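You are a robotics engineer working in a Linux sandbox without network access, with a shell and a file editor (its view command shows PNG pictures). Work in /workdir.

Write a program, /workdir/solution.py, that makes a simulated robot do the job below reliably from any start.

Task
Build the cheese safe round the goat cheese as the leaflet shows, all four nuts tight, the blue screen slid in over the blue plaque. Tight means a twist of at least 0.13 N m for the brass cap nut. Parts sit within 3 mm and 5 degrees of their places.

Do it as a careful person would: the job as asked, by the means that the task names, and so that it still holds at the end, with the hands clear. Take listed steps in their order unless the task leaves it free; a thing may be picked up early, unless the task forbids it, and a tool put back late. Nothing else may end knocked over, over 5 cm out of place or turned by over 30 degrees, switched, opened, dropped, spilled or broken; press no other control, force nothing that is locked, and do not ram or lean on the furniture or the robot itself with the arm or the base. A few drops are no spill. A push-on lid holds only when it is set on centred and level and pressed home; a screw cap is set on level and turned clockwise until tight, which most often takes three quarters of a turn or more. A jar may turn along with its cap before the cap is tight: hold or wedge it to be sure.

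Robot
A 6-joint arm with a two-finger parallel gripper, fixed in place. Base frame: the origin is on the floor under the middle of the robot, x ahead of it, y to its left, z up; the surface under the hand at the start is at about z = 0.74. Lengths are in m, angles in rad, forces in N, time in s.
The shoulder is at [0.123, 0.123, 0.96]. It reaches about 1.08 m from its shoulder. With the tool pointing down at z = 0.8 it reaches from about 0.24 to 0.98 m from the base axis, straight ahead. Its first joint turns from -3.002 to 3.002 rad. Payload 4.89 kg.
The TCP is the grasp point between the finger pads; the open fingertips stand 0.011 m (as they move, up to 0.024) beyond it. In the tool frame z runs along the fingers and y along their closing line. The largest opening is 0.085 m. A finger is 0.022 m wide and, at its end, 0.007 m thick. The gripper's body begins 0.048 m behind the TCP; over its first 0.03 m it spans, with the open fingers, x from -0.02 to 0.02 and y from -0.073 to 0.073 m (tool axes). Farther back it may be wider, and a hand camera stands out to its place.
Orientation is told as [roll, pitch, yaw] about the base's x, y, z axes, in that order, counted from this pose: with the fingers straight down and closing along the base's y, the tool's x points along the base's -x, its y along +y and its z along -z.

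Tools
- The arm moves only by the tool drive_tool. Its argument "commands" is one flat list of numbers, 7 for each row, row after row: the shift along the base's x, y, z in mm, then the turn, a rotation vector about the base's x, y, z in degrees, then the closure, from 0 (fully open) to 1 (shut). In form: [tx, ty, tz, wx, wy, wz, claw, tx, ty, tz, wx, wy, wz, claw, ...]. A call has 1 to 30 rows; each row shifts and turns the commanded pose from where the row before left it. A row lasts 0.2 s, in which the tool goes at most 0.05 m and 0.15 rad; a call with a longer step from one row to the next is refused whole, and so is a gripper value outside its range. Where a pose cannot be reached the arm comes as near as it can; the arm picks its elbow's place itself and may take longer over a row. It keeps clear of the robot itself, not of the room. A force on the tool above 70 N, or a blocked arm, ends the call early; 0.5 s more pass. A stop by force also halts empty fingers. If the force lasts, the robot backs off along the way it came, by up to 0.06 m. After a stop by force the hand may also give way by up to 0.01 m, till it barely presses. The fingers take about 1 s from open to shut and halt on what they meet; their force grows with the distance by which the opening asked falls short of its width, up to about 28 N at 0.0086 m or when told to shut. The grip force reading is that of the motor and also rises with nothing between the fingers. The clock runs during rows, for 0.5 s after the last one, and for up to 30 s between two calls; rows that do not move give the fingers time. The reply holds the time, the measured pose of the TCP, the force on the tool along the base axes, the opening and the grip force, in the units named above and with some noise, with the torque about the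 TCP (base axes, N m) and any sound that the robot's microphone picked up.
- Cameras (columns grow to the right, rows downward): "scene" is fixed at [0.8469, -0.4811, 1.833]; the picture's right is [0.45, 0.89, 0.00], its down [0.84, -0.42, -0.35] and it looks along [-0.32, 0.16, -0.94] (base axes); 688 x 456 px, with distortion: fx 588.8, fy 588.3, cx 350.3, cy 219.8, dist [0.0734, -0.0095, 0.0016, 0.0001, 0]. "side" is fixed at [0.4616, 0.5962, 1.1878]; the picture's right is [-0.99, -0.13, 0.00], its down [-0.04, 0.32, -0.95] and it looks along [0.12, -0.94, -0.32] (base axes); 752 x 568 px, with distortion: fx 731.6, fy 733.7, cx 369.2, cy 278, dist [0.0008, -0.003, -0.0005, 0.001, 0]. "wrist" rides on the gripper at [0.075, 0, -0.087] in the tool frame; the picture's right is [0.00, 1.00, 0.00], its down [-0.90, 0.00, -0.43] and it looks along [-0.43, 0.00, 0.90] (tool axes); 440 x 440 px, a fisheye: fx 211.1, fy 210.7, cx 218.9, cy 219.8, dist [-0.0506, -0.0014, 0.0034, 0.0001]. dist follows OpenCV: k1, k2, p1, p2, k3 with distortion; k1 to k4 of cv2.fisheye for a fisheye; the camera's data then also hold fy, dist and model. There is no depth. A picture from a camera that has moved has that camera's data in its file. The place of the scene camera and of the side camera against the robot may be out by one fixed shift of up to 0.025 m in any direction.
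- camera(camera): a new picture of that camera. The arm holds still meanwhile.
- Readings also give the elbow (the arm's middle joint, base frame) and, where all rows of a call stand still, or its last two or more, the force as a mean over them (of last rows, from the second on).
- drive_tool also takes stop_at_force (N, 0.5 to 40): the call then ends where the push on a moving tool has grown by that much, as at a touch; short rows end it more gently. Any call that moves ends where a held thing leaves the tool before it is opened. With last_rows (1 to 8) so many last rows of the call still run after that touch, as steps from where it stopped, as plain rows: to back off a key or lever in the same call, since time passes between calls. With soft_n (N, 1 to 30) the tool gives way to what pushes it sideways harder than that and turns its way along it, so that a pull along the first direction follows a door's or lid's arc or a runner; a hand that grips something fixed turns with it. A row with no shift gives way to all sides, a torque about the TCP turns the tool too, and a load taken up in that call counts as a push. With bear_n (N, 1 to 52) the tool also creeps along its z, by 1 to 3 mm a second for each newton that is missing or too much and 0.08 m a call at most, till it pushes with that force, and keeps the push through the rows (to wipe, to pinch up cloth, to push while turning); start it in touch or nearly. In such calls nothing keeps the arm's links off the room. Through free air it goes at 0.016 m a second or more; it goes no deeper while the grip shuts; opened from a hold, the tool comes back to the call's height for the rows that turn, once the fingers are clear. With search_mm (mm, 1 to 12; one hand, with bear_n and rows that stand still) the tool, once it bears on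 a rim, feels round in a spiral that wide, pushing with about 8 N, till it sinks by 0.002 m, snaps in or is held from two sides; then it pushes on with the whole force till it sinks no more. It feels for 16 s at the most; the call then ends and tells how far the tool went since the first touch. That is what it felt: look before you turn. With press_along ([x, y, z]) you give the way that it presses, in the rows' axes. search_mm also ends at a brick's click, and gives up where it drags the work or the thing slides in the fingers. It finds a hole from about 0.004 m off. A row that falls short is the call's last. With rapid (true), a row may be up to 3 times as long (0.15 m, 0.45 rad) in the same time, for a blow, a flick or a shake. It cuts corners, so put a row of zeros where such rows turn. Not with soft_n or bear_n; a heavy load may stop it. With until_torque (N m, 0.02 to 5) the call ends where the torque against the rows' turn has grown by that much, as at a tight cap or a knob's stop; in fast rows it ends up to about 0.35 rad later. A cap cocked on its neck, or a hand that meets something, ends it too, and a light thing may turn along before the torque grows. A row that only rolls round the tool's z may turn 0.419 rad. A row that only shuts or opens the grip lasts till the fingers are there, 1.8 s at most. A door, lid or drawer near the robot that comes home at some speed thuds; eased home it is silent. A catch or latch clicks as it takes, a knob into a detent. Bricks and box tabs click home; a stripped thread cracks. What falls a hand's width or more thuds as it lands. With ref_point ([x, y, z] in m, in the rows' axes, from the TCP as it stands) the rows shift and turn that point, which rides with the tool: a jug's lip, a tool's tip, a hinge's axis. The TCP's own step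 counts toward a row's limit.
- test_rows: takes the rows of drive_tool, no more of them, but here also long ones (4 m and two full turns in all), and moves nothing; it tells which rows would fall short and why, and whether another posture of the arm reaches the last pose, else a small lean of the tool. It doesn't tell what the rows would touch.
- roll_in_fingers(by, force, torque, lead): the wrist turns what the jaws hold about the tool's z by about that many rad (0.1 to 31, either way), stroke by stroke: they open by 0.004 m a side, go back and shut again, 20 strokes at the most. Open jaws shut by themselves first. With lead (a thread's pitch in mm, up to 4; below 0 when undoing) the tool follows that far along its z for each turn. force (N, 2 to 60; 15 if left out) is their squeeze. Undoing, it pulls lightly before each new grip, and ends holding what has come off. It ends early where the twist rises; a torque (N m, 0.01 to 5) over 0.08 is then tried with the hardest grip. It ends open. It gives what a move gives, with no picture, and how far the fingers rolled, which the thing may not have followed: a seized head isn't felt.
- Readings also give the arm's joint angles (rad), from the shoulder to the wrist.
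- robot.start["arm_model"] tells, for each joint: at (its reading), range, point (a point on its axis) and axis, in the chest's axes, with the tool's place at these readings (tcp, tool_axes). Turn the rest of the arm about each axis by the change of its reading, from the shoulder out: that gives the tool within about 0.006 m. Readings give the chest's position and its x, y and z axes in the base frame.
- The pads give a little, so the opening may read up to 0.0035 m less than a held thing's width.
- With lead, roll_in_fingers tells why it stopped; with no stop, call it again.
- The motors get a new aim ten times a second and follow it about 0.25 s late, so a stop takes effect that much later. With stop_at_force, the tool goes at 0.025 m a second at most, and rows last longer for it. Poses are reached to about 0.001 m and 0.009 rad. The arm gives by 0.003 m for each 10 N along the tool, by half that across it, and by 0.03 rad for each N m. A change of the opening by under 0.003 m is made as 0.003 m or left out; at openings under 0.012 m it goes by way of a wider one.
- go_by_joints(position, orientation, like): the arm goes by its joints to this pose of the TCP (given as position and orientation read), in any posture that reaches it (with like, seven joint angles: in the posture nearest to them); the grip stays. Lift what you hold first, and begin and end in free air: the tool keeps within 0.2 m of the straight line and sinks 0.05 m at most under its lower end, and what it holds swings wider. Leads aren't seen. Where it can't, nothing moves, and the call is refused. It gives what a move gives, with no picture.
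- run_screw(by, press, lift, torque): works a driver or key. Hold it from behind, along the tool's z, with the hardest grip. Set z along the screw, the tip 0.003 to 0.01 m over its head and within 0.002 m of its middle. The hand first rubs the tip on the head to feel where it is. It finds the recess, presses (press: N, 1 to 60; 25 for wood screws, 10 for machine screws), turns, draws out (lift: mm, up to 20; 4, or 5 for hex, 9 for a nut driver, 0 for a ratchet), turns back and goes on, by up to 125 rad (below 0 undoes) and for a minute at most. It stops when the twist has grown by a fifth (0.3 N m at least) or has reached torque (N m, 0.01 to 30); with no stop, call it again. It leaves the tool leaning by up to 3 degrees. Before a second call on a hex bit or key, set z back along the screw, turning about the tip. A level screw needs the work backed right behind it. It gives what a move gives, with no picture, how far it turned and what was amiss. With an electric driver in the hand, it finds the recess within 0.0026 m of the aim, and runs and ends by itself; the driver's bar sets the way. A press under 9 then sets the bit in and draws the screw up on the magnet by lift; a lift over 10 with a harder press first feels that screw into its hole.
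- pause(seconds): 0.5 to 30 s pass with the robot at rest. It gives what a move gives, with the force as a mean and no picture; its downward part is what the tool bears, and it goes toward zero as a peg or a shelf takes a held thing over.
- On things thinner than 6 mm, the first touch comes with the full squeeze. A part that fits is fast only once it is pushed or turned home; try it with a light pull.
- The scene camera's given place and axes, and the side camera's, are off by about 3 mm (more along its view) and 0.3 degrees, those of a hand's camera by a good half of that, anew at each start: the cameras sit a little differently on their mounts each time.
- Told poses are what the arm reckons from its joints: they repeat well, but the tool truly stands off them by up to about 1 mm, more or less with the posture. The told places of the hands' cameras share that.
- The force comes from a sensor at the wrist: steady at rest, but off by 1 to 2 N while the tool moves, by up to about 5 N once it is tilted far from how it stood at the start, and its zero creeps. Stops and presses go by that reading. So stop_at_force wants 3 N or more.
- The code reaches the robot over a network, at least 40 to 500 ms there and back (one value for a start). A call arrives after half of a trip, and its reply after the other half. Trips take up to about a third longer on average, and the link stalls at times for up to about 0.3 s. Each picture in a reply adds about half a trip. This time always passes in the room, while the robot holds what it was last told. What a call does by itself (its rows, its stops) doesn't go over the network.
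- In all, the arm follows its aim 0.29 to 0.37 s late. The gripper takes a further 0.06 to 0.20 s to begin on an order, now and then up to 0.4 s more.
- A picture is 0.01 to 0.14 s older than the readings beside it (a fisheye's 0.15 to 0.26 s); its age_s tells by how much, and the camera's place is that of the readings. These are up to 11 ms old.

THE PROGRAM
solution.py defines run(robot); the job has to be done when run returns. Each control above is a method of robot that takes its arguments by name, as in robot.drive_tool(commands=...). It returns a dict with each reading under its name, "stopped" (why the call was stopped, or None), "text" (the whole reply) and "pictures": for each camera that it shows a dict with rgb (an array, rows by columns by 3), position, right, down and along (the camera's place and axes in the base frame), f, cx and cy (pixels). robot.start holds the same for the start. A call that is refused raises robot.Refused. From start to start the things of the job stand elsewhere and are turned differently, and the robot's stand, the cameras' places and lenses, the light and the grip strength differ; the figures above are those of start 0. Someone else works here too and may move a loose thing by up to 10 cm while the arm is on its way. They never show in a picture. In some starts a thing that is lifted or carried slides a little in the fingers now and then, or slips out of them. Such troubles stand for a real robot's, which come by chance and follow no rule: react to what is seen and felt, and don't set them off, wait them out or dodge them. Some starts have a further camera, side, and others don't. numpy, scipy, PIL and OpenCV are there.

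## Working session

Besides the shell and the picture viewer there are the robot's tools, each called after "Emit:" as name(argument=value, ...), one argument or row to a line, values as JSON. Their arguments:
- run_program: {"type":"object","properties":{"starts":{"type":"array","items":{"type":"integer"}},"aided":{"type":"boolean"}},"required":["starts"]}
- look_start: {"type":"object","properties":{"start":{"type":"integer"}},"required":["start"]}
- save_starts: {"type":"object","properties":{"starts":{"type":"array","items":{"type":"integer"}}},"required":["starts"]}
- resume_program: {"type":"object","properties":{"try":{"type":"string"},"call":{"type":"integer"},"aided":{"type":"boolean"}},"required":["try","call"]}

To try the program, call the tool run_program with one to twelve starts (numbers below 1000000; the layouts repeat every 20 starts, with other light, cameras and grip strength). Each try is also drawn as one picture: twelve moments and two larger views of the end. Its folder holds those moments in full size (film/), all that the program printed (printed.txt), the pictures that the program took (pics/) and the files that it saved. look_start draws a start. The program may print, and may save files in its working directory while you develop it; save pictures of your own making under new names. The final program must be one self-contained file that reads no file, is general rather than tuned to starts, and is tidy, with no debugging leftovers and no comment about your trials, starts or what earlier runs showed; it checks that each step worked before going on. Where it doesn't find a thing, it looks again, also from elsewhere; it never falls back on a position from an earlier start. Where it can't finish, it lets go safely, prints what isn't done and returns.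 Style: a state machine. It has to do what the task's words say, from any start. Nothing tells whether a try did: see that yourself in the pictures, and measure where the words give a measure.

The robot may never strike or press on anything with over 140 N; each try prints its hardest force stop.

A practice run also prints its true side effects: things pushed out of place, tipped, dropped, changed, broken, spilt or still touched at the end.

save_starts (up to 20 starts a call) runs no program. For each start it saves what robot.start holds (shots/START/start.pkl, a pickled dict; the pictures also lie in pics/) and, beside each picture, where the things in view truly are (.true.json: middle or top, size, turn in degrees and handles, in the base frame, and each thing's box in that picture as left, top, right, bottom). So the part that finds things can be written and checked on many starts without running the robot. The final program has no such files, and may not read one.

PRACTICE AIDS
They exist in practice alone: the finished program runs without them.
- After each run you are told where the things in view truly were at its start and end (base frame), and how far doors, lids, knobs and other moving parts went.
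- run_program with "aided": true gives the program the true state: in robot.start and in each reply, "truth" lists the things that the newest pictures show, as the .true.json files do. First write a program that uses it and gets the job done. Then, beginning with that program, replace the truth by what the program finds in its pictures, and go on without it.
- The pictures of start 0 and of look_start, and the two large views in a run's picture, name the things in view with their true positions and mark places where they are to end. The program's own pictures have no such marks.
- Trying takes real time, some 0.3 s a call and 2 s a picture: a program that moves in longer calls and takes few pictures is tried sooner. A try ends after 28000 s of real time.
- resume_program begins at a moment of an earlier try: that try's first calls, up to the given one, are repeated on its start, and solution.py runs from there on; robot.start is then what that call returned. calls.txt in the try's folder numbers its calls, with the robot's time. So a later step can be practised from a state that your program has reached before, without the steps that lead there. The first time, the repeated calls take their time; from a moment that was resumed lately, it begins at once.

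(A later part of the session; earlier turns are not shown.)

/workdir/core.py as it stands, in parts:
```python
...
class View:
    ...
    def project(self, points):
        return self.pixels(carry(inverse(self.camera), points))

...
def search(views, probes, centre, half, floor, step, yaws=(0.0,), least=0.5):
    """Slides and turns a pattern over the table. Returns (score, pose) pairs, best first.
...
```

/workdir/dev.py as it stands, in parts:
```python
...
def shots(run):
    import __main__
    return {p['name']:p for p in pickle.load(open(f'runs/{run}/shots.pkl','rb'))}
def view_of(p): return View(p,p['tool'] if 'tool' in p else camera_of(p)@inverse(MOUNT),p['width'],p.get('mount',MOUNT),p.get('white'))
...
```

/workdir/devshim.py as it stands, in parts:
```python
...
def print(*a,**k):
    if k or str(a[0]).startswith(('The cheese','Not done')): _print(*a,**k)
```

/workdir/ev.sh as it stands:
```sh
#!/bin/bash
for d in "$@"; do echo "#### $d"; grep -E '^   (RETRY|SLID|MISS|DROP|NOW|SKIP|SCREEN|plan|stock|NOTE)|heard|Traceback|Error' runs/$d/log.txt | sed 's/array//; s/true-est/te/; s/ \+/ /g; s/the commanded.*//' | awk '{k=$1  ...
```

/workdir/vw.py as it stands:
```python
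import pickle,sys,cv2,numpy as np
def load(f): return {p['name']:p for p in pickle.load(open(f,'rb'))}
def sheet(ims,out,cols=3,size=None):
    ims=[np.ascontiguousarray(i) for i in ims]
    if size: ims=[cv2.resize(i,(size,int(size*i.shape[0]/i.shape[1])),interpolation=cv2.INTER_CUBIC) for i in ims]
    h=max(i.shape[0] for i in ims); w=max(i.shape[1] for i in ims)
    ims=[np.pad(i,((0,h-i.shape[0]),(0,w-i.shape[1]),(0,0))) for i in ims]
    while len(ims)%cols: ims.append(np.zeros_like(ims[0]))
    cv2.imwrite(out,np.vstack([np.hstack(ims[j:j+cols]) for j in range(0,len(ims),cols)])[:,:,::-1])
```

Emit:
run_program(
  starts=[6135,5018,203,205,215,700,701,702,703,704,705,706],
  aided=true,
)

```text
start 6135: the program ran to its end; ended at 1439 s after 400 calls; force stops 0; side effects: none; picture: runs/065_start6135/film.png
truly, at the start (base frame, m): cheese safe base middle [0.36, -0.332, 0.817], turned 147.0 degrees; grooved post middle [0.487, -0.203, 0.802], turned -83.0 degrees; grooved post middle [0.618, -0.384, 0.802], turned -81.0 degrees; grooved post middle [0.433, -0.166, 0.802], turned -37.0 degrees; grooved post middle [0.723, -0.239, 0.802], turned 124.0 degrees; fly screen middle [0.54, -0.112, 0.805], turned -34.0 degrees; fly screen middle [0.561, -0.08, 0.805], turned -34.0 degrees; fly screen middle [0.582, -0.049, 0.805], turned -34.0 degrees; blue sliding screen middle [0.603, -0.017, 0.824], turned -34.0 degrees; slotted roof board middle [0.165, -0.519, 0.758], turned -115.0 degrees; dry goat cheese middle [0.123, -0.803, 0.756], turned -1.0 degrees; brass cap nut middle [0.048, -0.68, 0.751], turned 16.0 degrees; brass cap nut middle [0.495, -0.447, 0.751], turned -31.0 degrees; brass cap nut middle [-0.002, -0.654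, 0.751], turned 123.0 degrees; brass cap nut middle [0.234, -0.797, 0.751], turned 115.0 degrees; screen holder middle [0.572, -0.064, 0.756], turned -124.0 degrees
truly, at the end (base frame, m): cheese safe base middle [0.36, -0.33, 0.817], turned 146.0 degrees; grooved post middle [0.339, -0.219, 0.816], turned -124.0 degrees; grooved post middle [0.471, -0.309, 0.816], turned 146.0 degrees; grooved post middle [0.249, -0.352, 0.816], turned -34.0 degrees; grooved post middle [0.381, -0.441, 0.816], turned 56.0 degrees; fly screen middle [0.315, -0.397, 0.818], turned -34.0 degrees; fly screen middle [0.294, -0.286, 0.818], turned -124.0 degrees; fly screen middle [0.426, -0.375, 0.818], turned -124.0 degrees; blue sliding screen middle [0.405, -0.264, 0.837], turned -34.0 degrees; slotted roof board middle [0.36, -0.331, 0.896], turned 146.0 degrees; dry goat cheese middle [0.36, -0.329, 0.774], turned 40.0 degrees; brass cap nut middle [0.471, -0.309, 0.898], turned 115.0 degrees; brass cap nut middle [0.382, -0.441, 0.898], turned 70.0 degrees; brass cap nut middle [0.249, -0.351, 0.898], turned 95.0 degrees; brass cap nut middle [0.339, -0.219, 0.898], turned -119.0 degrees; leaflet middle [0.519, -0.699, 0.873], turned -130.0 degrees
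The cheese safe is built.

start 5018: the program ran to its end; ended at 1554 s after 409 calls; force stops 0; side effects: none; picture: runs/065_start5018/film.png
truly, at the start (base frame, m): cheese safe base middle [0.398, -0.386, 0.817], turned -136.0 degrees; grooved post middle [0.441, -0.178, 0.802], turned -117.0 degrees; grooved post middle [0.646, -0.466, 0.802], turned 76.0 degrees; grooved post middle [0.267, -0.312, 0.802], turned 118.0 degrees; grooved post middle [0.583, -0.419, 0.802], turned 73.0 degrees; fly screen middle [0.689, -0.287, 0.805], turned -11.0 degrees; fly screen middle [0.696, -0.25, 0.805], turned -11.0 degrees; fly screen middle [0.703, -0.213, 0.805], turned -11.0 degrees; blue sliding screen middle [0.71, -0.175, 0.824], turned -11.0 degrees; slotted roof board middle [0.202, -0.54, 0.758], turned -135.0 degrees; dry goat cheese middle [0.378, -0.673, 0.756], turned -63.0 degrees; brass cap nut middle [0.47, -0.25, 0.751], turned 157.0 degrees; brass cap nut middle [0.17, -0.749, 0.751], turned 131.0 degrees; brass cap nut middle [0.147, -0.667, 0.751], turned 43.0 degrees; brass cap nut middle [0.594, -0.486, 0.751], turned -129.0 degrees; screen holder middle [0.699, -0.231, 0.756], turned -101.0 degrees
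truly, at the end (base frame, m): cheese safe base middle [0.396, -0.381, 0.817], turned -136.0 degrees; grooved post middle [0.399, -0.268, 0.816], turned -137.0 degrees; grooved post middle [0.283, -0.378, 0.816], turned -46.0 degrees; grooved post middle [0.509, -0.383, 0.816], turned 132.0 degrees; grooved post middle [0.394, -0.494, 0.816], turned 44.0 degrees; fly screen middle [0.454, -0.326, 0.818], turned -46.0 degrees; fly screen middle [0.338, -0.437, 0.818], turned -46.0 degrees; fly screen middle [0.451, -0.438, 0.818], turned -136.0 degrees; blue sliding screen middle [0.341, -0.322, 0.837], turned -136.0 degrees; slotted roof board middle [0.397, -0.38, 0.896], turned -136.0 degrees; dry goat cheese middle [0.396, -0.381, 0.774], turned -49.0 degrees; brass cap nut middle [0.509, -0.383, 0.898], turned -128.0 degrees; brass cap nut middle [0.283, -0.378, 0.898], turned 71.0 degrees; brass cap nut middle [0.394, -0.494, 0.898], turned 33.0 degrees; brass cap nut middle [0.399, -0.267, 0.898], turned -21.0 degrees
The cheese safe is built.

start 203: the program ran to its end; ended at 1544 s after 393 calls; force stops 0; side effects: none; picture: runs/065_start203/film.png
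truly, at the start (base frame, m): cheese safe base middle [0.481, -0.003, 0.817], turned -93.0 degrees; grooved post middle [0.673, -0.045, 0.802], turned 141.0 degrees; grooved post middle [0.555, 0.239, 0.802], turned -99.0 degrees; grooved post middle [0.522, 0.173, 0.802], turned -6.0 degrees; grooved post middle [0.696, 0.372, 0.802], turned -70.0 degrees; fly screen middle [0.457, 0.301, 0.805], turned 2.0 degrees; fly screen middle [0.456, 0.339, 0.805], turned 2.0 degrees; fly screen middle [0.455, 0.377, 0.805], turned 2.0 degrees; blue sliding screen middle [0.454, 0.415, 0.824], turned 2.0 degrees; slotted roof board middle [0.406, -0.256, 0.758], turned -179.0 degrees; dry goat cheese middle [0.482, -0.462, 0.756], turned -138.0 degrees; brass cap nut middle [0.613, -0.363, 0.751], turned 114.0 degrees; brass cap nut middle [0.631, -0.095, 0.751], turned -140.0 degrees; brass cap nut middle [0.597, -0.234, 0.751], turned -81.0 degrees; brass cap nut middle [0.671, -0.518, 0.751], turned 127.0 degrees
truly, at the end (base frame, m): cheese safe base middle [0.477, -0.004, 0.817], turned -94.0 degrees; grooved post middle [0.551, -0.089, 0.816], turned 86.0 degrees; grooved post middle [0.562, 0.07, 0.816], turned 176.0 degrees; grooved post middle [0.392, -0.078, 0.816], turned -5.0 degrees; grooved post middle [0.402, 0.081, 0.816], turned -94.0 degrees; fly screen middle [0.482, 0.076, 0.818], turned -4.0 degrees; fly screen middle [0.471, -0.084, 0.818], turned -4.0 degrees; fly screen middle [0.557, -0.009, 0.818], turned -94.0 degrees; blue sliding screen middle [0.398, 0.002, 0.837], turned -94.0 degrees; slotted roof board middle [0.478, -0.004, 0.896], turned -94.0 degrees; dry goat cheese middle [0.476, -0.003, 0.774], turned -97.0 degrees; brass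 cap nut middle [0.392, -0.078, 0.898], turned 50.0 degrees; brass cap nut middle [0.562, 0.071, 0.898], turned -13.0 degrees; brass cap nut middle [0.552, -0.089, 0.898], turned -85.0 degrees; brass cap nut middle [0.403, 0.082, 0.898], turned -117.0 degrees; leaflet middle [0.837, 0.007, 0.873], turned -98.0 degrees
The cheese safe is built.

start 205: the program ran to its end; ended at 1898 s after 402 calls; force stops 0; side effects: none; picture: runs/065_start205/film.png
truly, at the start (base frame, m): cheese safe base middle [0.507, -0.387, 0.817], turned 131.0 degrees; grooved post middle [0.631, -0.29, 0.802], turned 116.0 degrees; grooved post middle [0.669, -0.499, 0.802], turned -132.0 degrees; grooved post middle [0.883, -0.216, 0.802], turned 47.0 degrees; grooved post middle [0.708, -0.295, 0.802], turned 80.0 degrees; fly screen middle [0.698, -0.16, 0.805], turned -21.0 degrees; fly screen middle [0.711, -0.124, 0.805], turned -21.0 degrees; fly screen middle [0.725, -0.089, 0.805], turned -21.0 degrees; blue sliding screen middle [0.738, -0.053, 0.824], turned -21.0 degrees; slotted roof board middle [0.352, -0.585, 0.758], turned -134.0 degrees; dry goat cheese middle [0.122, -0.713, 0.756], turned 175.0 degrees; brass cap nut middle [0.344, -0.301, 0.751], turned -90.0 degrees; brass cap nut middle [0.556, -0.605, 0.751], turned 113.0 degrees; brass cap nut middle [0.212, -0.524, 0.751], turned -26.0 degrees; brass cap nut middle [0.463, -0.667, 0.751], turned -50.0 degrees; screen holder middle [0.718, -0.106, 0.756], turned -111.0 degrees
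truly, at the end (base frame, m): cheese safe base middle [0.507, -0.384, 0.817], turned 130.0 degrees; grooved post middle [0.498, -0.497, 0.816], turned 40.0 degrees; grooved post middle [0.517, -0.271, 0.816], turned -140.0 degrees; grooved post middle [0.394, -0.375, 0.816], turned -50.0 degrees; grooved post middle [0.62, -0.394, 0.816], turned 131.0 degrees; fly screen middle [0.446, -0.435, 0.818], turned -49.0 degrees; fly screen middle [0.456, -0.324, 0.818], turned -140.0 degrees; fly screen middle [0.559, -0.445, 0.818], turned -140.0 degrees; blue sliding screen middle [0.568, -0.333, 0.837], turned -50.0 degrees; slotted roof board middle [0.507, -0.384, 0.896], turned 131.0 degrees; dry goat cheese middle [0.507, -0.383, 0.774], turned -145.0 degrees; brass cap nut middle [0.498, -0.497, 0.898], turned -131.0 degrees; brass cap nut middle [0.394, -0.375, 0.898], turned -3.0 degrees; brass cap nut middle [0.62, -0.393, 0.898], turned 10.0 degrees; brass cap nut middle [0.516, -0.271, 0.898], turned 55.0 degrees; leaflet middle [0.769, -0.591, 0.873], turned -134.0 degrees
The cheese safe is built.

start 215: the program ran to its end; ended at 1407 s after 372 calls; force stops 0; side effects: none; picture: runs/065_start215/film.png
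truly, at the start (base frame, m): cheese safe base middle [0.36, -0.332, 0.817], turned 147.0 degrees; grooved post middle [0.487, -0.203, 0.802], turned -83.0 degrees; grooved post middle [0.619, -0.383, 0.802], turned -81.0 degrees; grooved post middle [0.433, -0.166, 0.802], turned -37.0 degrees; grooved post middle [0.723, -0.239, 0.802], turned 124.0 degrees; fly screen middle [0.54, -0.112, 0.805], turned -34.0 degrees; fly screen middle [0.561, -0.08, 0.805], turned -34.0 degrees; fly screen middle [0.582, -0.048, 0.805], turned -34.0 degrees; blue sliding screen middle [0.603, -0.017, 0.824], turned -34.0 degrees; slotted roof board middle [0.166, -0.519, 0.758], turned -115.0 degrees; dry goat cheese middle [0.123, -0.803, 0.756], turned -1.0 degrees; brass cap nut middle [0.048, -0.68, 0.751], turned 16.0 degrees; brass cap nut middle [0.495, -0.447, 0.751], turned -31.0 degrees; brass cap nut middle [-0.002, -0.654, 0.751], turned 123.0 degrees; brass cap nut middle [0.234, -0.797, 0.751], turned 115.0 degrees
truly, at the end (base frame, m): cheese safe base middle [0.361, -0.33, 0.817], turned 148.0 degrees; grooved post middle [0.337, -0.22, 0.816], turned -122.0 degrees; grooved post middle [0.472, -0.304, 0.816], turned 148.0 degrees; grooved post middle [0.251, -0.355, 0.816], turned -32.0 degrees; grooved post middle [0.387, -0.44, 0.816], turned 58.0 degrees; fly screen middle [0.319, -0.397, 0.818], turned -32.0 degrees; fly screen middle [0.294, -0.287, 0.818], turned -122.0 degrees; fly screen middle [0.429, -0.372, 0.818], turned -122.0 degrees; blue sliding screen middle [0.405, -0.262, 0.837], turned -32.0 degrees; slotted roof board middle [0.361, -0.33, 0.896], turned 148.0 degrees; dry goat cheese middle [0.36, -0.329, 0.774], turned 42.0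 degrees; brass cap nut middle [0.472, -0.305, 0.898], turned 58.0 degrees; brass cap nut middle [0.386, -0.44, 0.898], turned 69.0 degrees; brass cap nut middle [0.251, -0.354, 0.898], turned 77.0 degrees; brass cap nut middle [0.337, -0.219, 0.898], turned -112.0 degrees; leaflet middle [0.519, -0.698, 0.873], turned -130.0 degrees
The cheese safe is built.

start 700: the program ran to its end; ended at 1446 s after 400 calls; force stops 0; side effects: none; picture: runs/065_start700/film.png
truly, at the start (base frame, m): cheese safe base middle [0.534, -0.334, 0.817], turned -126.0 degrees; grooved post middle [0.751, -0.394, 0.802], turned 8.0 degrees; grooved post middle [0.63, -0.18, 0.802], turned -70.0 degrees; grooved post middle [0.849, -0.318, 0.802], turned -121.0 degrees; grooved post middle [0.698, -0.185, 0.802], turned 131.0 degrees; fly screen middle [0.765, -0.085, 0.805], turned -33.0 degrees; fly screen middle [0.785, -0.053, 0.805], turned -33.0 degrees; fly screen middle [0.806, -0.021, 0.805], turned -33.0 degrees; blue sliding screen middle [0.827, 0.011, 0.824], turned -33.0 degrees; slotted roof board middle [0.38, -0.537, 0.758], turned -136.0 degrees; dry goat cheese middle [0.417, -0.797, 0.756], turned 143.0 degrees; brass cap nut middle [0.264, -0.693, 0.751], turned -140.0 degrees; brass cap nut middle [0.719, -0.459, 0.751], turned 135.0 degrees; brass cap nut middle [0.179, -0.54, 0.751], turned 160.0 degrees; brass cap nut middle [0.604, -0.558, 0.751], turned -9.0 degrees; screen holder middle [0.796, -0.037, 0.756], turned -123.0 degrees
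truly, at the end (base frame, m): cheese safe base middle [0.534, -0.332, 0.817], turned -128.0 degrees; grooved post middle [0.422, -0.346, 0.816], turned -39.0 degrees; grooved post middle [0.52, -0.219, 0.816], turned -127.0 degrees; grooved post middle [0.646, -0.317, 0.816], turned 142.0 degrees; grooved post middle [0.549, -0.444, 0.816], turned 52.0 degrees; fly screen middle [0.583, -0.269, 0.818], turned -38.0 degrees; fly screen middle [0.485, -0.395, 0.818], turned -38.0 degrees; fly screen middle [0.597, -0.381, 0.818], turned -128.0 degrees; blue sliding screen middle [0.471, -0.283, 0.837], turned -128.0 degrees; slotted roof board middle [0.535, -0.331, 0.896], turned -128.0 degrees; dry goat cheese middle [0.534, -0.332, 0.774], turned 164.0 degrees; brass cap nut middle [0.646, -0.317, 0.898], turned -98.0 degrees; brass cap nut middle [0.422, -0.346, 0.898], turned 23.0 degrees; brass cap nut middle [0.549, -0.444, 0.898], turned 179.0 degrees; brass cap nut middle [0.52, -0.22, 0.898], turned -8.0 degrees
The cheese safe is built.

start 701: the program ran to its end; ended at 1519 s after 412 calls; force stops 0; side effects: none; picture: runs/065_start701/film.png
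truly, at the start (base frame, m): cheese safe base middle [0.349, -0.443, 0.817], turned 46.0 degrees; grooved post middle [0.51, -0.504, 0.802], turned 166.0 degrees; grooved post middle [0.552, -0.371, 0.802], turned -170.0 degrees; grooved post middle [0.464, -0.355, 0.802], turned -139.0 degrees; grooved post middle [0.528, -0.427, 0.802], turned -55.0 degrees; fly screen middle [0.664, -0.262, 0.805], turned -38.0 degrees; fly screen middle [0.687, -0.232, 0.805], turned -38.0 degrees; fly screen middle [0.711, -0.202, 0.805], turned -38.0 degrees; blue sliding screen middle [0.734, -0.172, 0.824], turned -38.0 degrees; slotted roof board middle [0.212, -0.676, 0.758], turned -140.0 degrees; dry goat cheese middle [0.101, -0.803, 0.756], turned 118.0 degrees; brass cap nut middle [0.452, -0.566, 0.751], turned -47.0 degrees; brass cap nut middle [0.481, -0.593, 0.751], turned -178.0 degrees; brass cap nut middle [0.378, -0.858, 0.751], turned -69.0 degrees; brass cap nut middle [0.048, -0.635, 0.751], turned 114.0 degrees
truly, at the end (base frame, m): cheese safe base middle [0.346, -0.444, 0.817], turned 46.0 degrees; grooved post middle [0.233, -0.446, 0.816], turned -44.0 degrees; grooved post middle [0.459, -0.441, 0.816], turned 135.0 degrees; grooved post middle [0.343, -0.33, 0.816], turned -134.0 degrees; grooved post middle [0.349, -0.557, 0.816], turned 46.0 degrees; fly screen middle [0.401, -0.385, 0.818], turned -44.0 degrees; fly screen middle [0.29, -0.501, 0.818], turned -44.0 degrees; fly screen middle [0.288, -0.387, 0.818], turned -134.0 degrees; blue sliding screen middle [0.403, -0.499, 0.837], turned -134.0 degrees; slotted roof board middle [0.345, -0.444, 0.896], turned 46.0 degrees; dry goat cheese middle [0.346, -0.443, 0.774], turned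 149.0 degrees; brass cap nut middle [0.459, -0.441, 0.898], turned 94.0 degrees; brass cap nut middle [0.233, -0.446, 0.898], turned 85.0 degrees; brass cap nut middle [0.343, -0.331, 0.898], turned 2.0 degrees; brass cap nut middle [0.348, -0.557, 0.898], turned 125.0 degrees
The cheese safe is built.

start 702: the program ran to its end; ended at 1603 s after 404 calls; force stops 0; side effects: none; picture: runs/065_start702/film.png
truly, at the start (base frame, m): cheese safe base middle [0.448, -0.315, 0.817], turned -38.0 degrees; grooved post middle [0.647, -0.507, 0.802], turned 162.0 degrees; grooved post middle [0.619, -0.213, 0.802], turned 159.0 degrees; grooved post middle [0.671, -0.444, 0.802], turned 56.0 degrees; grooved post middle [0.516, -0.159, 0.802], turned 50.0 degrees; fly screen middle [0.696, -0.154, 0.805], turned -31.0 degrees; fly screen middle [0.716, -0.121, 0.805], turned -31.0 degrees; fly screen middle [0.735, -0.088, 0.805], turned -31.0 degrees; blue sliding screen middle [0.755, -0.056, 0.824], turned -31.0 degrees; slotted roof board middle [0.258, -0.547, 0.758], turned -120.0 degrees; dry goat cheese middle [0.134, -0.705, 0.756], turned 38.0 degrees; brass cap nut middle [0.397, -0.733, 0.751], turned -51.0 degrees; brass cap nut middle [0.5, -0.529, 0.751], turned -57.0 degrees; brass cap nut middle [0.083, -0.634, 0.751], turned -117.0 degrees; brass cap nut middle [0.512, -0.64, 0.751], turned 55.0 degrees
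truly, at the end (base frame, m): cheese safe base middle [0.446, -0.314, 0.817], turned -38.0 degrees; grooved post middle [0.431, -0.202, 0.816], turned -128.0 degrees; grooved post middle [0.557, -0.3, 0.816], turned 142.0 degrees; grooved post middle [0.333, -0.329, 0.816], turned -38.0 degrees; grooved post middle [0.46, -0.426, 0.816], turned 53.0 degrees; fly screen middle [0.494, -0.251, 0.818], turned -38.0 degrees; fly screen middle [0.382, -0.265, 0.818], turned -128.0 degrees; fly screen middle [0.509, -0.363, 0.818], turned -128.0 degrees; blue sliding screen middle [0.397, -0.378, 0.837], turned -38.0 degrees; slotted roof board middle [0.446, -0.314, 0.896], turned -38.0 degrees; dry goat cheese middle [0.445, -0.314, 0.774], turned 75.0 degrees; brass cap nut middle [0.333, -0.329, 0.898], turned -126.0 degrees; brass cap nut middle [0.46, -0.426, 0.898], turned -103.0 degrees; brass cap nut middle [0.558, -0.3, 0.898], turned -63.0 degrees; brass cap nut middle [0.431, -0.202, 0.898], turned 146.0 degrees
The cheese safe is built.

start 703: the program ran to its end; ended at 1391 s after 382 calls; force stops 0; side effects: none; picture: runs/065_start703/film.png
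truly, at the start (base frame, m): cheese safe base middle [0.481, -0.004, 0.817], turned -93.0 degrees; grooved post middle [0.673, -0.045, 0.802], turned 141.0 degrees; grooved post middle [0.555, 0.239, 0.802], turned -99.0 degrees; grooved post middle [0.522, 0.172, 0.802], turned -6.0 degrees; grooved post middle [0.696, 0.371, 0.802], turned -70.0 degrees; fly screen middle [0.457, 0.301, 0.805], turned 2.0 degrees; fly screen middle [0.456, 0.339, 0.805], turned 2.0 degrees; fly screen middle [0.455, 0.377, 0.805], turned 2.0 degrees; blue sliding screen middle [0.454, 0.415, 0.824], turned 2.0 degrees; slotted roof board middle [0.406, -0.256, 0.758], turned -179.0 degrees; dry goat cheese middle [0.482, -0.462, 0.756], turned -138.0 degrees; brass cap nut middle [0.613, -0.364, 0.751], turned 114.0 degrees; brass cap nut middle [0.631, -0.095, 0.751], turned -140.0 degrees; brass cap nut middle [0.597, -0.235, 0.751], turned -81.0 degrees; brass cap nut middle [0.671, -0.518, 0.751], turned 127.0 degrees; leaflet middle [0.837, 0.007, 0.873], turned -98.0 degrees
truly, at the end (base frame, m): cheese safe base middle [0.481, -0.004, 0.817], turned -94.0 degrees; grooved post middle [0.555, -0.089, 0.816], turned 86.0 degrees; grooved post middle [0.566, 0.071, 0.816], turned 177.0 degrees; grooved post middle [0.396, -0.079, 0.816], turned -4.0 degrees; grooved post middle [0.406, 0.082, 0.816], turned -94.0 degrees; fly screen middle [0.485, 0.076, 0.818], turned -4.0 degrees; fly screen middle [0.476, -0.084, 0.818], turned -4.0 degrees; fly screen middle [0.561, -0.009, 0.818], turned -94.0 degrees; blue sliding screen middle [0.402, 0.002, 0.837], turned -94.0 degrees; slotted roof board middle [0.481, -0.004, 0.896], turned -94.0 degrees; dry goat cheese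 middle [0.481, -0.004, 0.774], turned -97.0 degrees; brass cap nut middle [0.396, -0.078, 0.898], turned 39.0 degrees; brass cap nut middle [0.566, 0.071, 0.898], turned -134.0 degrees; brass cap nut middle [0.556, -0.089, 0.898], turned -85.0 degrees; brass cap nut middle [0.407, 0.081, 0.898], turned -105.0 degrees; leaflet middle [0.837, 0.007, 0.873], turned -98.0 degrees
The cheese safe is built.

start 704: the program ran to its end; ended at 1684 s after 469 calls; force stops 0; side effects: none; picture: runs/065_start704/film.png
truly, at the start (base frame, m): cheese safe base middle [0.428, -0.361, 0.817], turned 47.0 degrees; grooved post middle [0.533, -0.243, 0.802], turned -144.0 degrees; grooved post middle [0.867, -0.093, 0.802], turned 104.0 degrees; grooved post middle [0.71, -0.386, 0.802], turned -96.0 degrees; grooved post middle [0.549, -0.501, 0.802], turned -4.0 degrees; fly screen middle [0.598, -0.168, 0.805], turned -36.0 degrees; fly screen middle [0.62, -0.137, 0.805], turned -36.0 degrees; fly screen middle [0.642, -0.106, 0.805], turned -36.0 degrees; blue sliding screen middle [0.665, -0.075, 0.824], turned -36.0 degrees; slotted roof board middle [0.201, -0.518, 0.758], turned -137.0 degrees; dry goat cheese middle [0.272, -0.695, 0.756], turned -97.0 degrees; brass cap nut middle [0.389, -0.535, 0.751], turned 19.0 degrees; brass cap nut middle [0.479, -0.525, 0.751], turned -46.0 degrees; brass cap nut middle [0.489, -0.601, 0.751], turned 146.0 degrees; brass cap nut middle [0.098, -0.755, 0.751], turned 131.0 degrees; screen holder middle [0.631, -0.121, 0.756], turned -126.0 degrees
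truly, at the end (base frame, m): cheese safe base middle [0.43, -0.36, 0.817], turned 47.0 degrees; grooved post middle [0.426, -0.247, 0.816], turned -133.0 degrees; grooved post middle [0.434, -0.473, 0.816], turned 47.0 degrees; grooved post middle [0.317, -0.364, 0.816], turned -43.0 degrees; grooved post middle [0.544, -0.356, 0.816], turned 137.0 degrees; fly screen middle [0.485, -0.302, 0.818], turned -43.0 degrees; fly screen middle [0.376, -0.419, 0.818], turned -43.0 degrees; fly screen middle [0.373, -0.306, 0.818], turned -133.0 degrees; blue sliding screen middle [0.489, -0.414, 0.837], turned -133.0 degrees; slotted roof board middle [0.43, -0.36, 0.896], turned 47.0 degrees; dry goat cheese middle [0.429, -0.36, 0.774], turned -80.0 degrees; brass cap nut middle [0.434, -0.473, 0.898], turned -98.0 degrees; brass cap nut middle [0.543, -0.356, 0.898], turned 120.0 degrees; brass cap nut middle [0.426, -0.247, 0.898], turned -34.0 degrees; brass cap nut middle [0.317, -0.365, 0.898], turned 61.0 degrees; leaflet middle [0.596, -0.691, 0.873], turned -133.0 degrees
The cheese safe is built.

start 705: the program ran to its end; ended at 1820 s after 527 calls; force stops 0; side effects: none; picture: runs/065_start705/film.png
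truly, at the start (base frame, m): cheese safe base middle [0.507, -0.387, 0.817], turned 131.0 degrees; grooved post middle [0.631, -0.29, 0.802], turned 116.0 degrees; grooved post middle [0.669, -0.499, 0.802], turned -132.0 degrees; grooved post middle [0.883, -0.216, 0.802], turned 47.0 degrees; grooved post middle [0.708, -0.295, 0.802], turned 80.0 degrees; fly screen middle [0.698, -0.16, 0.805], turned -21.0 degrees; fly screen middle [0.711, -0.124, 0.805], turned -21.0 degrees; fly screen middle [0.725, -0.089, 0.805], turned -21.0 degrees; blue sliding screen middle [0.738, -0.053, 0.824], turned -21.0 degrees; slotted roof board middle [0.352, -0.585, 0.758], turned -134.0 degrees; dry goat cheese middle [0.122, -0.713, 0.756], turned 175.0 degrees; brass cap nut middle [0.344, -0.301, 0.751], turned -90.0 degrees; brass cap nut middle [0.556, -0.605, 0.751], turned 113.0 degrees; brass cap nut middle [0.212, -0.524, 0.751], turned -26.0 degrees; brass cap nut middle [0.463, -0.667, 0.751], turned -50.0 degrees
truly, at the end (base frame, m): cheese safe base middle [0.508, -0.384, 0.817], turned 131.0 degrees; grooved post middle [0.621, -0.391, 0.816], turned 131.0 degrees; grooved post middle [0.515, -0.272, 0.816], turned -139.0 degrees; grooved post middle [0.395, -0.377, 0.816], turned 41.0 degrees; grooved post middle [0.501, -0.497, 0.816], turned 42.0 degrees; fly screen middle [0.447, -0.437, 0.818], turned -49.0 degrees; fly screen middle [0.455, -0.325, 0.818], turned -139.0 degrees; fly screen middle [0.561, -0.444, 0.818], turned -139.0 degrees; blue sliding screen middle [0.568, -0.331, 0.837], turned -49.0 degrees; slotted roof board middle [0.508, -0.384, 0.896], turned 132.0 degrees; dry goat cheese middle [0.51, -0.383, 0.774], turned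 -150.0 degrees; brass cap nut middle [0.395, -0.377, 0.898], turned 166.0 degrees; brass cap nut middle [0.515, -0.271, 0.898], turned 171.0 degrees; brass cap nut middle [0.621, -0.391, 0.898], turned 10.0 degrees; brass cap nut middle [0.5, -0.497, 0.898], turned -22.0 degrees; leaflet middle [0.769, -0.591, 0.873], turned -134.0 degrees
The cheese safe is built.

start 706: the program ran to its end; ended at 1569 s after 408 calls; force stops 0; side effects: none; picture: runs/065_start706/film.png
truly, at the start (base frame, m): cheese safe base middle [0.337, -0.4, 0.817], turned -62.0 degrees; grooved post middle [0.402, -0.223, 0.802], turned 26.0 degrees; grooved post middle [0.644, -0.331, 0.802], turned -149.0 degrees; grooved post middle [0.492, -0.303, 0.802], turned 73.0 degrees; grooved post middle [0.617, -0.403, 0.802], turned -124.0 degrees; fly screen middle [0.568, -0.238, 0.805], turned -46.0 degrees; fly screen middle [0.595, -0.212, 0.805], turned -46.0 degrees; fly screen middle [0.622, -0.185, 0.805], turned -46.0 degrees; blue sliding screen middle [0.65, -0.159, 0.824], turned -46.0 degrees; slotted roof board middle [0.173, -0.625, 0.758], turned 137.0 degrees; dry goat cheese middle [0.289, -0.896, 0.756], turned 160.0 degrees; brass cap nut middle [0.472, -0.614, 0.751], turned -65.0 degrees; brass cap nut middle [0.565, -0.482, 0.751], turned 140.0 degrees; brass cap nut middle [0.364, -0.678, 0.751], turned 145.0 degrees; brass cap nut middle [0.043, -0.733, 0.751], turned -27.0 degrees; leaflet middle [0.584, -0.719, 0.873], turned -130.0 degrees
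truly, at the end (base frame, m): cheese safe base middle [0.337, -0.395, 0.817], turned -62.0 degrees; grooved post middle [0.228, -0.362, 0.816], turned -62.0 degrees; grooved post middle [0.445, -0.428, 0.816], turned 119.0 degrees; grooved post middle [0.304, -0.503, 0.816], turned 27.0 degrees; grooved post middle [0.371, -0.286, 0.816], turned -152.0 degrees; fly screen middle [0.408, -0.358, 0.818], turned -62.0 degrees; fly screen middle [0.3, -0.324, 0.818], turned -152.0 degrees; fly screen middle [0.375, -0.465, 0.818], turned -152.0 degrees; blue sliding screen middle [0.266, -0.433, 0.837], turned -62.0 degrees; slotted roof board middle [0.336, -0.394, 0.896], turned -62.0 degrees; dry goat cheese middle [0.337, -0.395, 0.774], turned 172.0 degrees; brass cap nut middle [0.229, -0.362, 0.898], turned 175.0 degrees; brass cap nut middle [0.304, -0.503, 0.898], turned 94.0 degrees; brass cap nut middle [0.37, -0.287, 0.898], turned -134.0 degrees; brass cap nut middle [0.445, -0.428, 0.898], turned -7.0 degrees
The cheese safe is built.
```

```bash
cd /workdir; cp old/final_064.py solution.py; W=130 ./ev.sh $(ls runs | grep ^065) | grep -v "SCREEN OFF\|stock\|plan fly"
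```

```text
#### 065_start203
#### 065_start205
 SLID roof LIFT #258 (-0.2 0.1 -2.3 | -1 -1 1) True te (([-0.37, -0.15, 1.33]), 0)
#### 065_start215
 RETRY roof APPROACH -> LOCATE #227 it has moved
#### 065_start5018
 RETRY roof APPROACH -> LOCATE #261 it has moved
 plan nut hold x -7 lean -24 3
#### 065_start6135
 RETRY post LIFT -> RECOVER #30 stopped in row 7: the held thing left the tool; 
 DROP post from [ 433.59 -166.92 34.4 ] origin [ 432.9 -166.69] base [ 359.77 -332.4 ] t 2.1
 NOW [([0.43, -0.165, 0.802], 0)]
#### 065_start700
#### 065_start701
#### 065_start702
 RETRY nut APPROACH -> LOCATE #332 it has moved
#### 065_start703
 RETRY nut APPROACH -> LOCATE #246 it has moved
#### 065_start704
 RETRY cheese APPROACH -> LOCATE #147 it has moved
 #265 drive 30 z 969.2 F [-0.5, 0.5, 0.5] w 0.0 28.6 heard: thud | stopped in row 9: the held thing left the tool; 
 RETRY roof ALIGN -> RECOVER #265 stopped in row 9: the held thing left the tool; 
 DROP roof from [ 209.61 -514.14 195.02] origin [ 200.24 -517.64] base [ 428.67 -361.47] t 6.4
 NOW [([0.199, -0.52, 0.758], 0)]
 #280 drive 30 z 968.5 F [-0.6, 0.4, 0.7] w 0.0 28.6 heard: thud | stopped in row 12: the held thing left the tool; 
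 RETRY roof ALIGN -> RECOVER #280 stopped in row 12: the held thing left the tool; 
 DROP roof from [ 237.29 -504.65 195.03] origin [ 198.93 -519.25] base [ 428.07 -360.84] t 6.7
 NOW [([0.213, -0.514, 0.758], 0)]
 SLID roof ALIGN #297 (-0.1 0.0 3.4 | -1 -0 0) True te (([0.67, 0.06, 0.19]), 0)
 #397 drive 24 z 964.1 F [-0.2, -0.5, 0.0] w 0.0 25.9 heard: thud | stopped in row 11: the held thing left the tool; 
 RETRY nut ALIGN -> RECOVER #397 stopped in row 11: the held thing left the tool; 
 DROP nut from [ 493.55 -529.53 196.64] origin [ 489.78 -601.58] base [ 430.5 -361.1] t 5.8
 NOW [([0.408, -0.668, 0.749], 90)]
 plan nut hold x -19 lean 90 None
 RETRY nut APPROACH -> APPROACH #406 it is not as it seemed
 plan nut hold x -18 lean -45 None
 NOTE lying te [-0.58 0.95 0.11] 90 133.0 -138
 RETRY nut LIFT -> PARK #413 it has to be gripped anew
#### 065_start705
 SLID post LIFT #71 (-0.1 0.2 27.0 | -1 -0 0) False te (([-0.66, 0.03, 1.52]), 1)
 RETRY post LIFT -> PARK #71 it has slid in the fingers
 #116 drive 25 z 1050.0 F [0.4, 0.4, 0.0] w 0.0 9.3 heard: thud | stopped in row 25: the held thing left the tool; 
 RETRY post ALIGN -> RECOVER #116 stopped in row 25: the held thing left the tool; 
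 DROP post from [ 393.94 -377.68 196.31] origin [ 883.39 -215.86] base [ 506.42 -386.75] t 9.3
 NOW [([0.491, -0.398, 0.773], 90)]
 RETRY post VERIFY -> SURVEY #129 it is not on its seat
 plan post hold x -18 lean -90 None
 NOTE lying te [-0.13 1.09 0.75] 90 170.0 177
 SLID post LIFT #169 (-0.1 0.1 -2.5 | 0 -0 -0) True te (([0.13, 0.03, 1.53]), 90)
 RETRY post LIFT -> PARK #169 it has to be gripped anew
 #170 drive 30 z 994.8 F [0.4, 0.3, 0.7] w 0.0 21.5 heard: thud | stopped in row 7: the held thing left the tool; 
 RETRY post PARK -> RECOVER #170 stopped in row 7: the held thing left the tool; 
 DROP post from [ 552.54 -402.12 238.46] origin [ 553.03 -402.47] base [ 506.26 -386.66] t 5.8
 NOW [([0.495, -0.396, 0.773], 90)]
 plan post hold x -18 lean -90 None
 NOTE lying te [0.31 0.16 0.16] 90 169.0 175
 RETRY post LIFT -> PARK #186 it has to be gripped anew
 SLID post PARK #189 (-0.1 0.1 3.2 | -0 -0 0) True te (([ 1.07, -0.46, -0.62]), 90)
 plan post hold x -13 lean -45 None
 NOTE lying te [0.06 0.68 0.33] 90 -150.0 -60
 RETRY post LIFT -> PARK #204 it has to be gripped anew
 NOTE lying te [0.21 0.82 0.33] 180 0.0 -90
 #242 drive 24 z 970.7 F [0.3, 0.1, -0.2] w 49.3 0.0 heard: thud | stopped in row 12: the held thing left the tool; 
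 RETRY cheese ALIGN -> RECOVER #242 stopped in row 12: the held thing left the tool; 
 DROP cheese from [ 260.27 -651.44 204.65] origin [ 122.48 -713.31] base [ 506.3 -387.02] t 6.4
 NOW []
#### 065_start706
 RETRY nut APPROACH -> LOCATE #358 it has moved
```

```bash
cd /workdir; cat s2.py | head -30; grep -n "^==" runs/065_start705/log.txt | sed -n '58,100p' | cut -c1-60 | tr '\n' ';'; python3 - <<'E'
import pickle
S=pickle.load(open('/workdir/runs/065_start705/shots.pkl','rb'))
for s in S:
    if 195<int(s['name'])<235: print(s['name'],s['tag'],[(x['centre'],x['tilt'],x['yaw'],x.get('size')) for x in s['read'].get('truth',[]) if x['name']=='grooved post' and x['tilt']>3])
E
```

```text
from dev import *
import sys
ims=[]
for a in sys.argv[2:]:
    r,n=a.split(':'); S=shots(r); k=min(S,key=lambda k:abs(int(k)-int(n))); im=np.ascontiguousarray(S[k]['rgb']).copy()
    cv2.putText(im,f'{r[-3:]}:{k}',(2,14),0,0.5,(255,255,0),1); ims.append(im)
cols=int(sys.argv[1]); sheet(ims,'v/a.png',cols,1500//cols)
224:== GRASP:post call 182 t 442;227:== LIFT:post call 184 t 444;230:== PARK:post call 186 t 447;238:== LOCATE:post call 193 t 469;241:== APPROACH:post call 197 t 476;245:== GRASP:post call 200 t 486;248:== LIFT:post call 202 t 488;251:== PARK:post call 204 t 491;257:== LOCATE:post call 210 t 510;259:== APPROACH:post call 212 t 514;262:== GRASP:post call 215 t 522;265:== LIFT:post call 217 t 524;267:== ALIGN:post call 219 t 527;273:== SLIDE_IN:post call 224 t 539;279:== RELEASE:post call 228 t 558;282:== VERIFY:post call 230 t 562;286:== CHOOSE:post call 232 t 565;287:== LOCATE:cheese call 232 t 565;289:== APPROACH:cheese call 234 t 570;292:== GRASP:cheese call 237 t 578;294:== LIFT:cheese call 239 t 580;296:== ALIGN:cheese call 241 t 583;301:== RECOVER:cheese call 243 t 587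;306:== CHOOSE:cheese call 247 t 595;307:== LOCATE:cheese call 247 t 595;309:== APPROACH:cheese call 249 t 600;312:== GRASP:cheese call 252 t 607;314:== LIFT:cheese call 254 t 609;316:== ALIGN:cheese call 256 t 612;324:== INSERT:cheese call 263 t 634;327:== RELEASE:cheese call 264 t 637;330:== VERIFY:cheese call 266 t 642;334:== CHOOSE:cheese call 268 t 645;335:== LOCATE:fly screen call 268 t 645;337:== APPROACH:fly screen call 270 t 649;340:== GRASP:fly screen call 273 t 655;342:== LIFT:fly screen call 275 t 657;344:== ALIGN:fly screen call 277 t 660;354:== SLIDE_IN:fly screen call 286 t 678;360:== RELEASE:fly screen call 290 t 694;363:== VERIFY:fly screen call 292 t 699;367:== CHOOSE:fly screen call 294 t 701;368:== LOCATE:fly screen call 294 t 701;197 LOCATE:post [([0.686, -0.286, 0.755], 90, -150.0, [0.03, 0.03, 0.124])]
199 APPROACH:post [([0.686, -0.286, 0.755], 90, -150.0, [0.03, 0.03, 0.124])]
202 GRASP:post [([0.686, -0.286, 0.755], 90, -22.0, [0.03, 0.03, 0.124])]
204 LIFT:post [([0.686, -0.286, 0.79], 90, 131.0, [0.03, 0.03, 0.124])]
206 PARK:post [([0.726, -0.307, 0.864], 180, 0.0, [0.03, 0.03, 0.124])]
212 LOCATE:post [([0.727, -0.306, 0.802], 180, 0.0, [0.03, 0.03, 0.124])]
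214 APPROACH:post [([0.727, -0.306, 0.802], 180, 0.0, [0.03, 0.03, 0.124])]
217 GRASP:post [([0.727, -0.306, 0.802], 180, 0.0, [0.03, 0.03, 0.124])]
219 LIFT:post [([0.727, -0.306, 0.837], 180, 0.0, [0.03, 0.03, 0.124])]
221 ALIGN:post [([0.393, -0.377, 0.999], 179, 40.0, [0.03, 0.03, 0.124])]
224 ALIGN:post [([0.393, -0.377, 0.961], 180, 40.0, [0.03, 0.03, 0.124])]
232 VERIFY:post [([0.393, -0.377, 0.816], 180, 40.0, [0.03, 0.03, 0.124])]
234 LOCATE:cheese [([0.393, -0.377, 0.816], 180, 40.0, [0.03, 0.03, 0.124])]
```

```bash
cd /workdir; python3 - <<'E'
from dev import *
S=shots('065_start705'); ims=[]
for k in ('214','232','199'):
    s=S[k]
    for x in s['read']['truth']:
        if x['name']=='grooved post' and (k!='199' or x['tilt']>3) and 'box' in x:
            l,t,r,b=[int(v) for v in x['box']]; cx,cy=(l+r)//2,(t+b)//2; h=max(r-l,b-t)//2+8
            im=np.ascontiguousarray(s['rgb'])[max(cy-h,0):cy+h,max(cx-h,0):cx+h]
            if im.size==0: continue
            im=cv2.resize(im,(370,370),interpolation=cv2.INTER_CUBIC); cv2.putText(im,f"{k} tilt {x['tilt']}",(2,16),0,0.6,(255,255,0),2); ims.append(im)
print(len(ims)); sheet(ims[:8],'v/a.png',4,370)
E
```

```text
0Traceback (most recent call last):
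  File "<stdin>", line 11, in <module>
  File "/workdir/vw.py", line 6, in sheet
    h=max(i.shape[0] for i in ims); w=max(i.shape[1] for i in ims)
ValueError: max() iterable argument is empty
```

```bash
cd /workdir; python3 - <<'E'
from dev import *
S=shots('065_start705'); ims=[]
for k in ('212','214','232','234','199'):
    s=S[k]; v=view_of(s)
    for x in s['read']['truth']:
        if x['name']=='grooved post' and (k=='232' or x['tilt']>3):
            c=np.array(x['centre']); top=c+(0,0,0.062 if x['tilt']!=90 else 0)
            cx,cy=v.project(top).astype(int); h=int(211*(0.035 if x['tilt']!=90 else 0.08)/np.linalg.norm(top-v.eye))+4
            im=np.ascontiguousarray(s['rgb'])[max(cy-h,0):cy+h,max(cx-h,0):cx+h]
            if im.size==0: continue
            im=cv2.resize(im,(370,370),interpolation=cv2.INTER_CUBIC); cv2.putText(im,f"{k} tilt {x['tilt']}",(2,16),0,0.6,(255,255,0),2); ims.append(im)
print(len(ims)); sheet(ims[:8],'v/a.png',4,370)
E
```

```text
8
```

View /workdir/v/a.png

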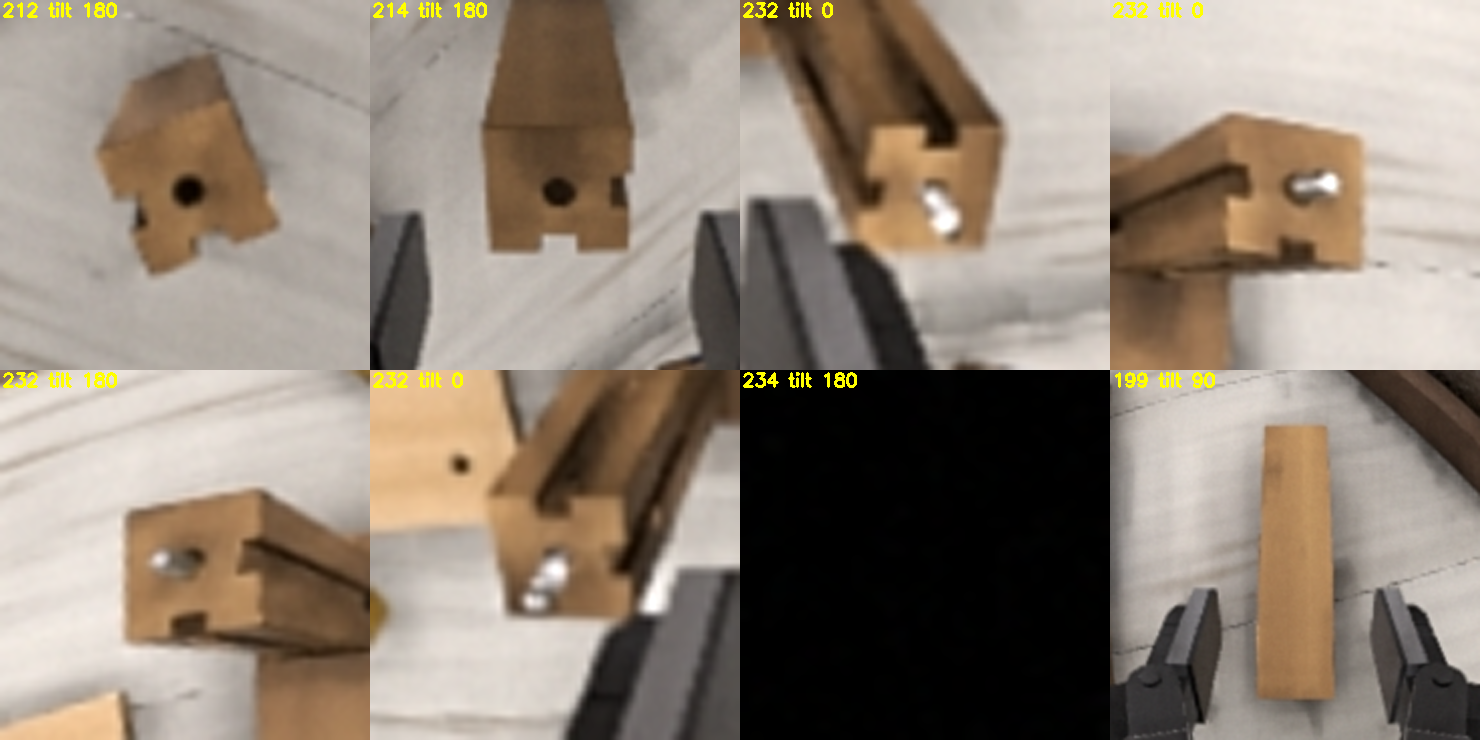

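```bash
cd /workdir; cmp solution.py core.py && cmp solution.py runs/064_start5014/solution.py && echo same; python3 - <<'E'
import ast,re,collections
src=open('solution.py').read(); t=ast.parse(src)
words=collections.Counter(re.findall(r'[A-Za-z_]\w*',src))
defs=set()
for n in ast.walk(t):
    if isinstance(n,(ast.FunctionDef,ast.ClassDef)): defs.add(n.name)
    if isinstance(n,ast.Name) and isinstance(n.ctx,ast.Store): defs.add(n.id)
    if isinstance(n,ast.Attribute) and isinstance(n.ctx,ast.Store): defs.add(n.attr)
    if isinstance(n,ast.arg): defs.add(n.arg)
    if isinstance(n,ast.alias): defs.add(n.name)
print('once:',[d for d in defs if words[d]==1 and d.upper() not in words])
print('max line',max(map(len,src.split('\n'))))
print([l.strip() for l in src.split('\n') if re.search(r'print\(|open\(|pickle|truth|TODO|debug',l)])
E
```

```text
same
once: ['numpy']
max line 153
['print(f\'{self.part.name if self.part else "base"}: {reason}\')', "print('The cheese safe is built.')", "print('Not done: ' + ', '.join(f'{len(self.open_seats(part))} x {part.name}' for part in ORDER if self.open_seats(part)))"]
```

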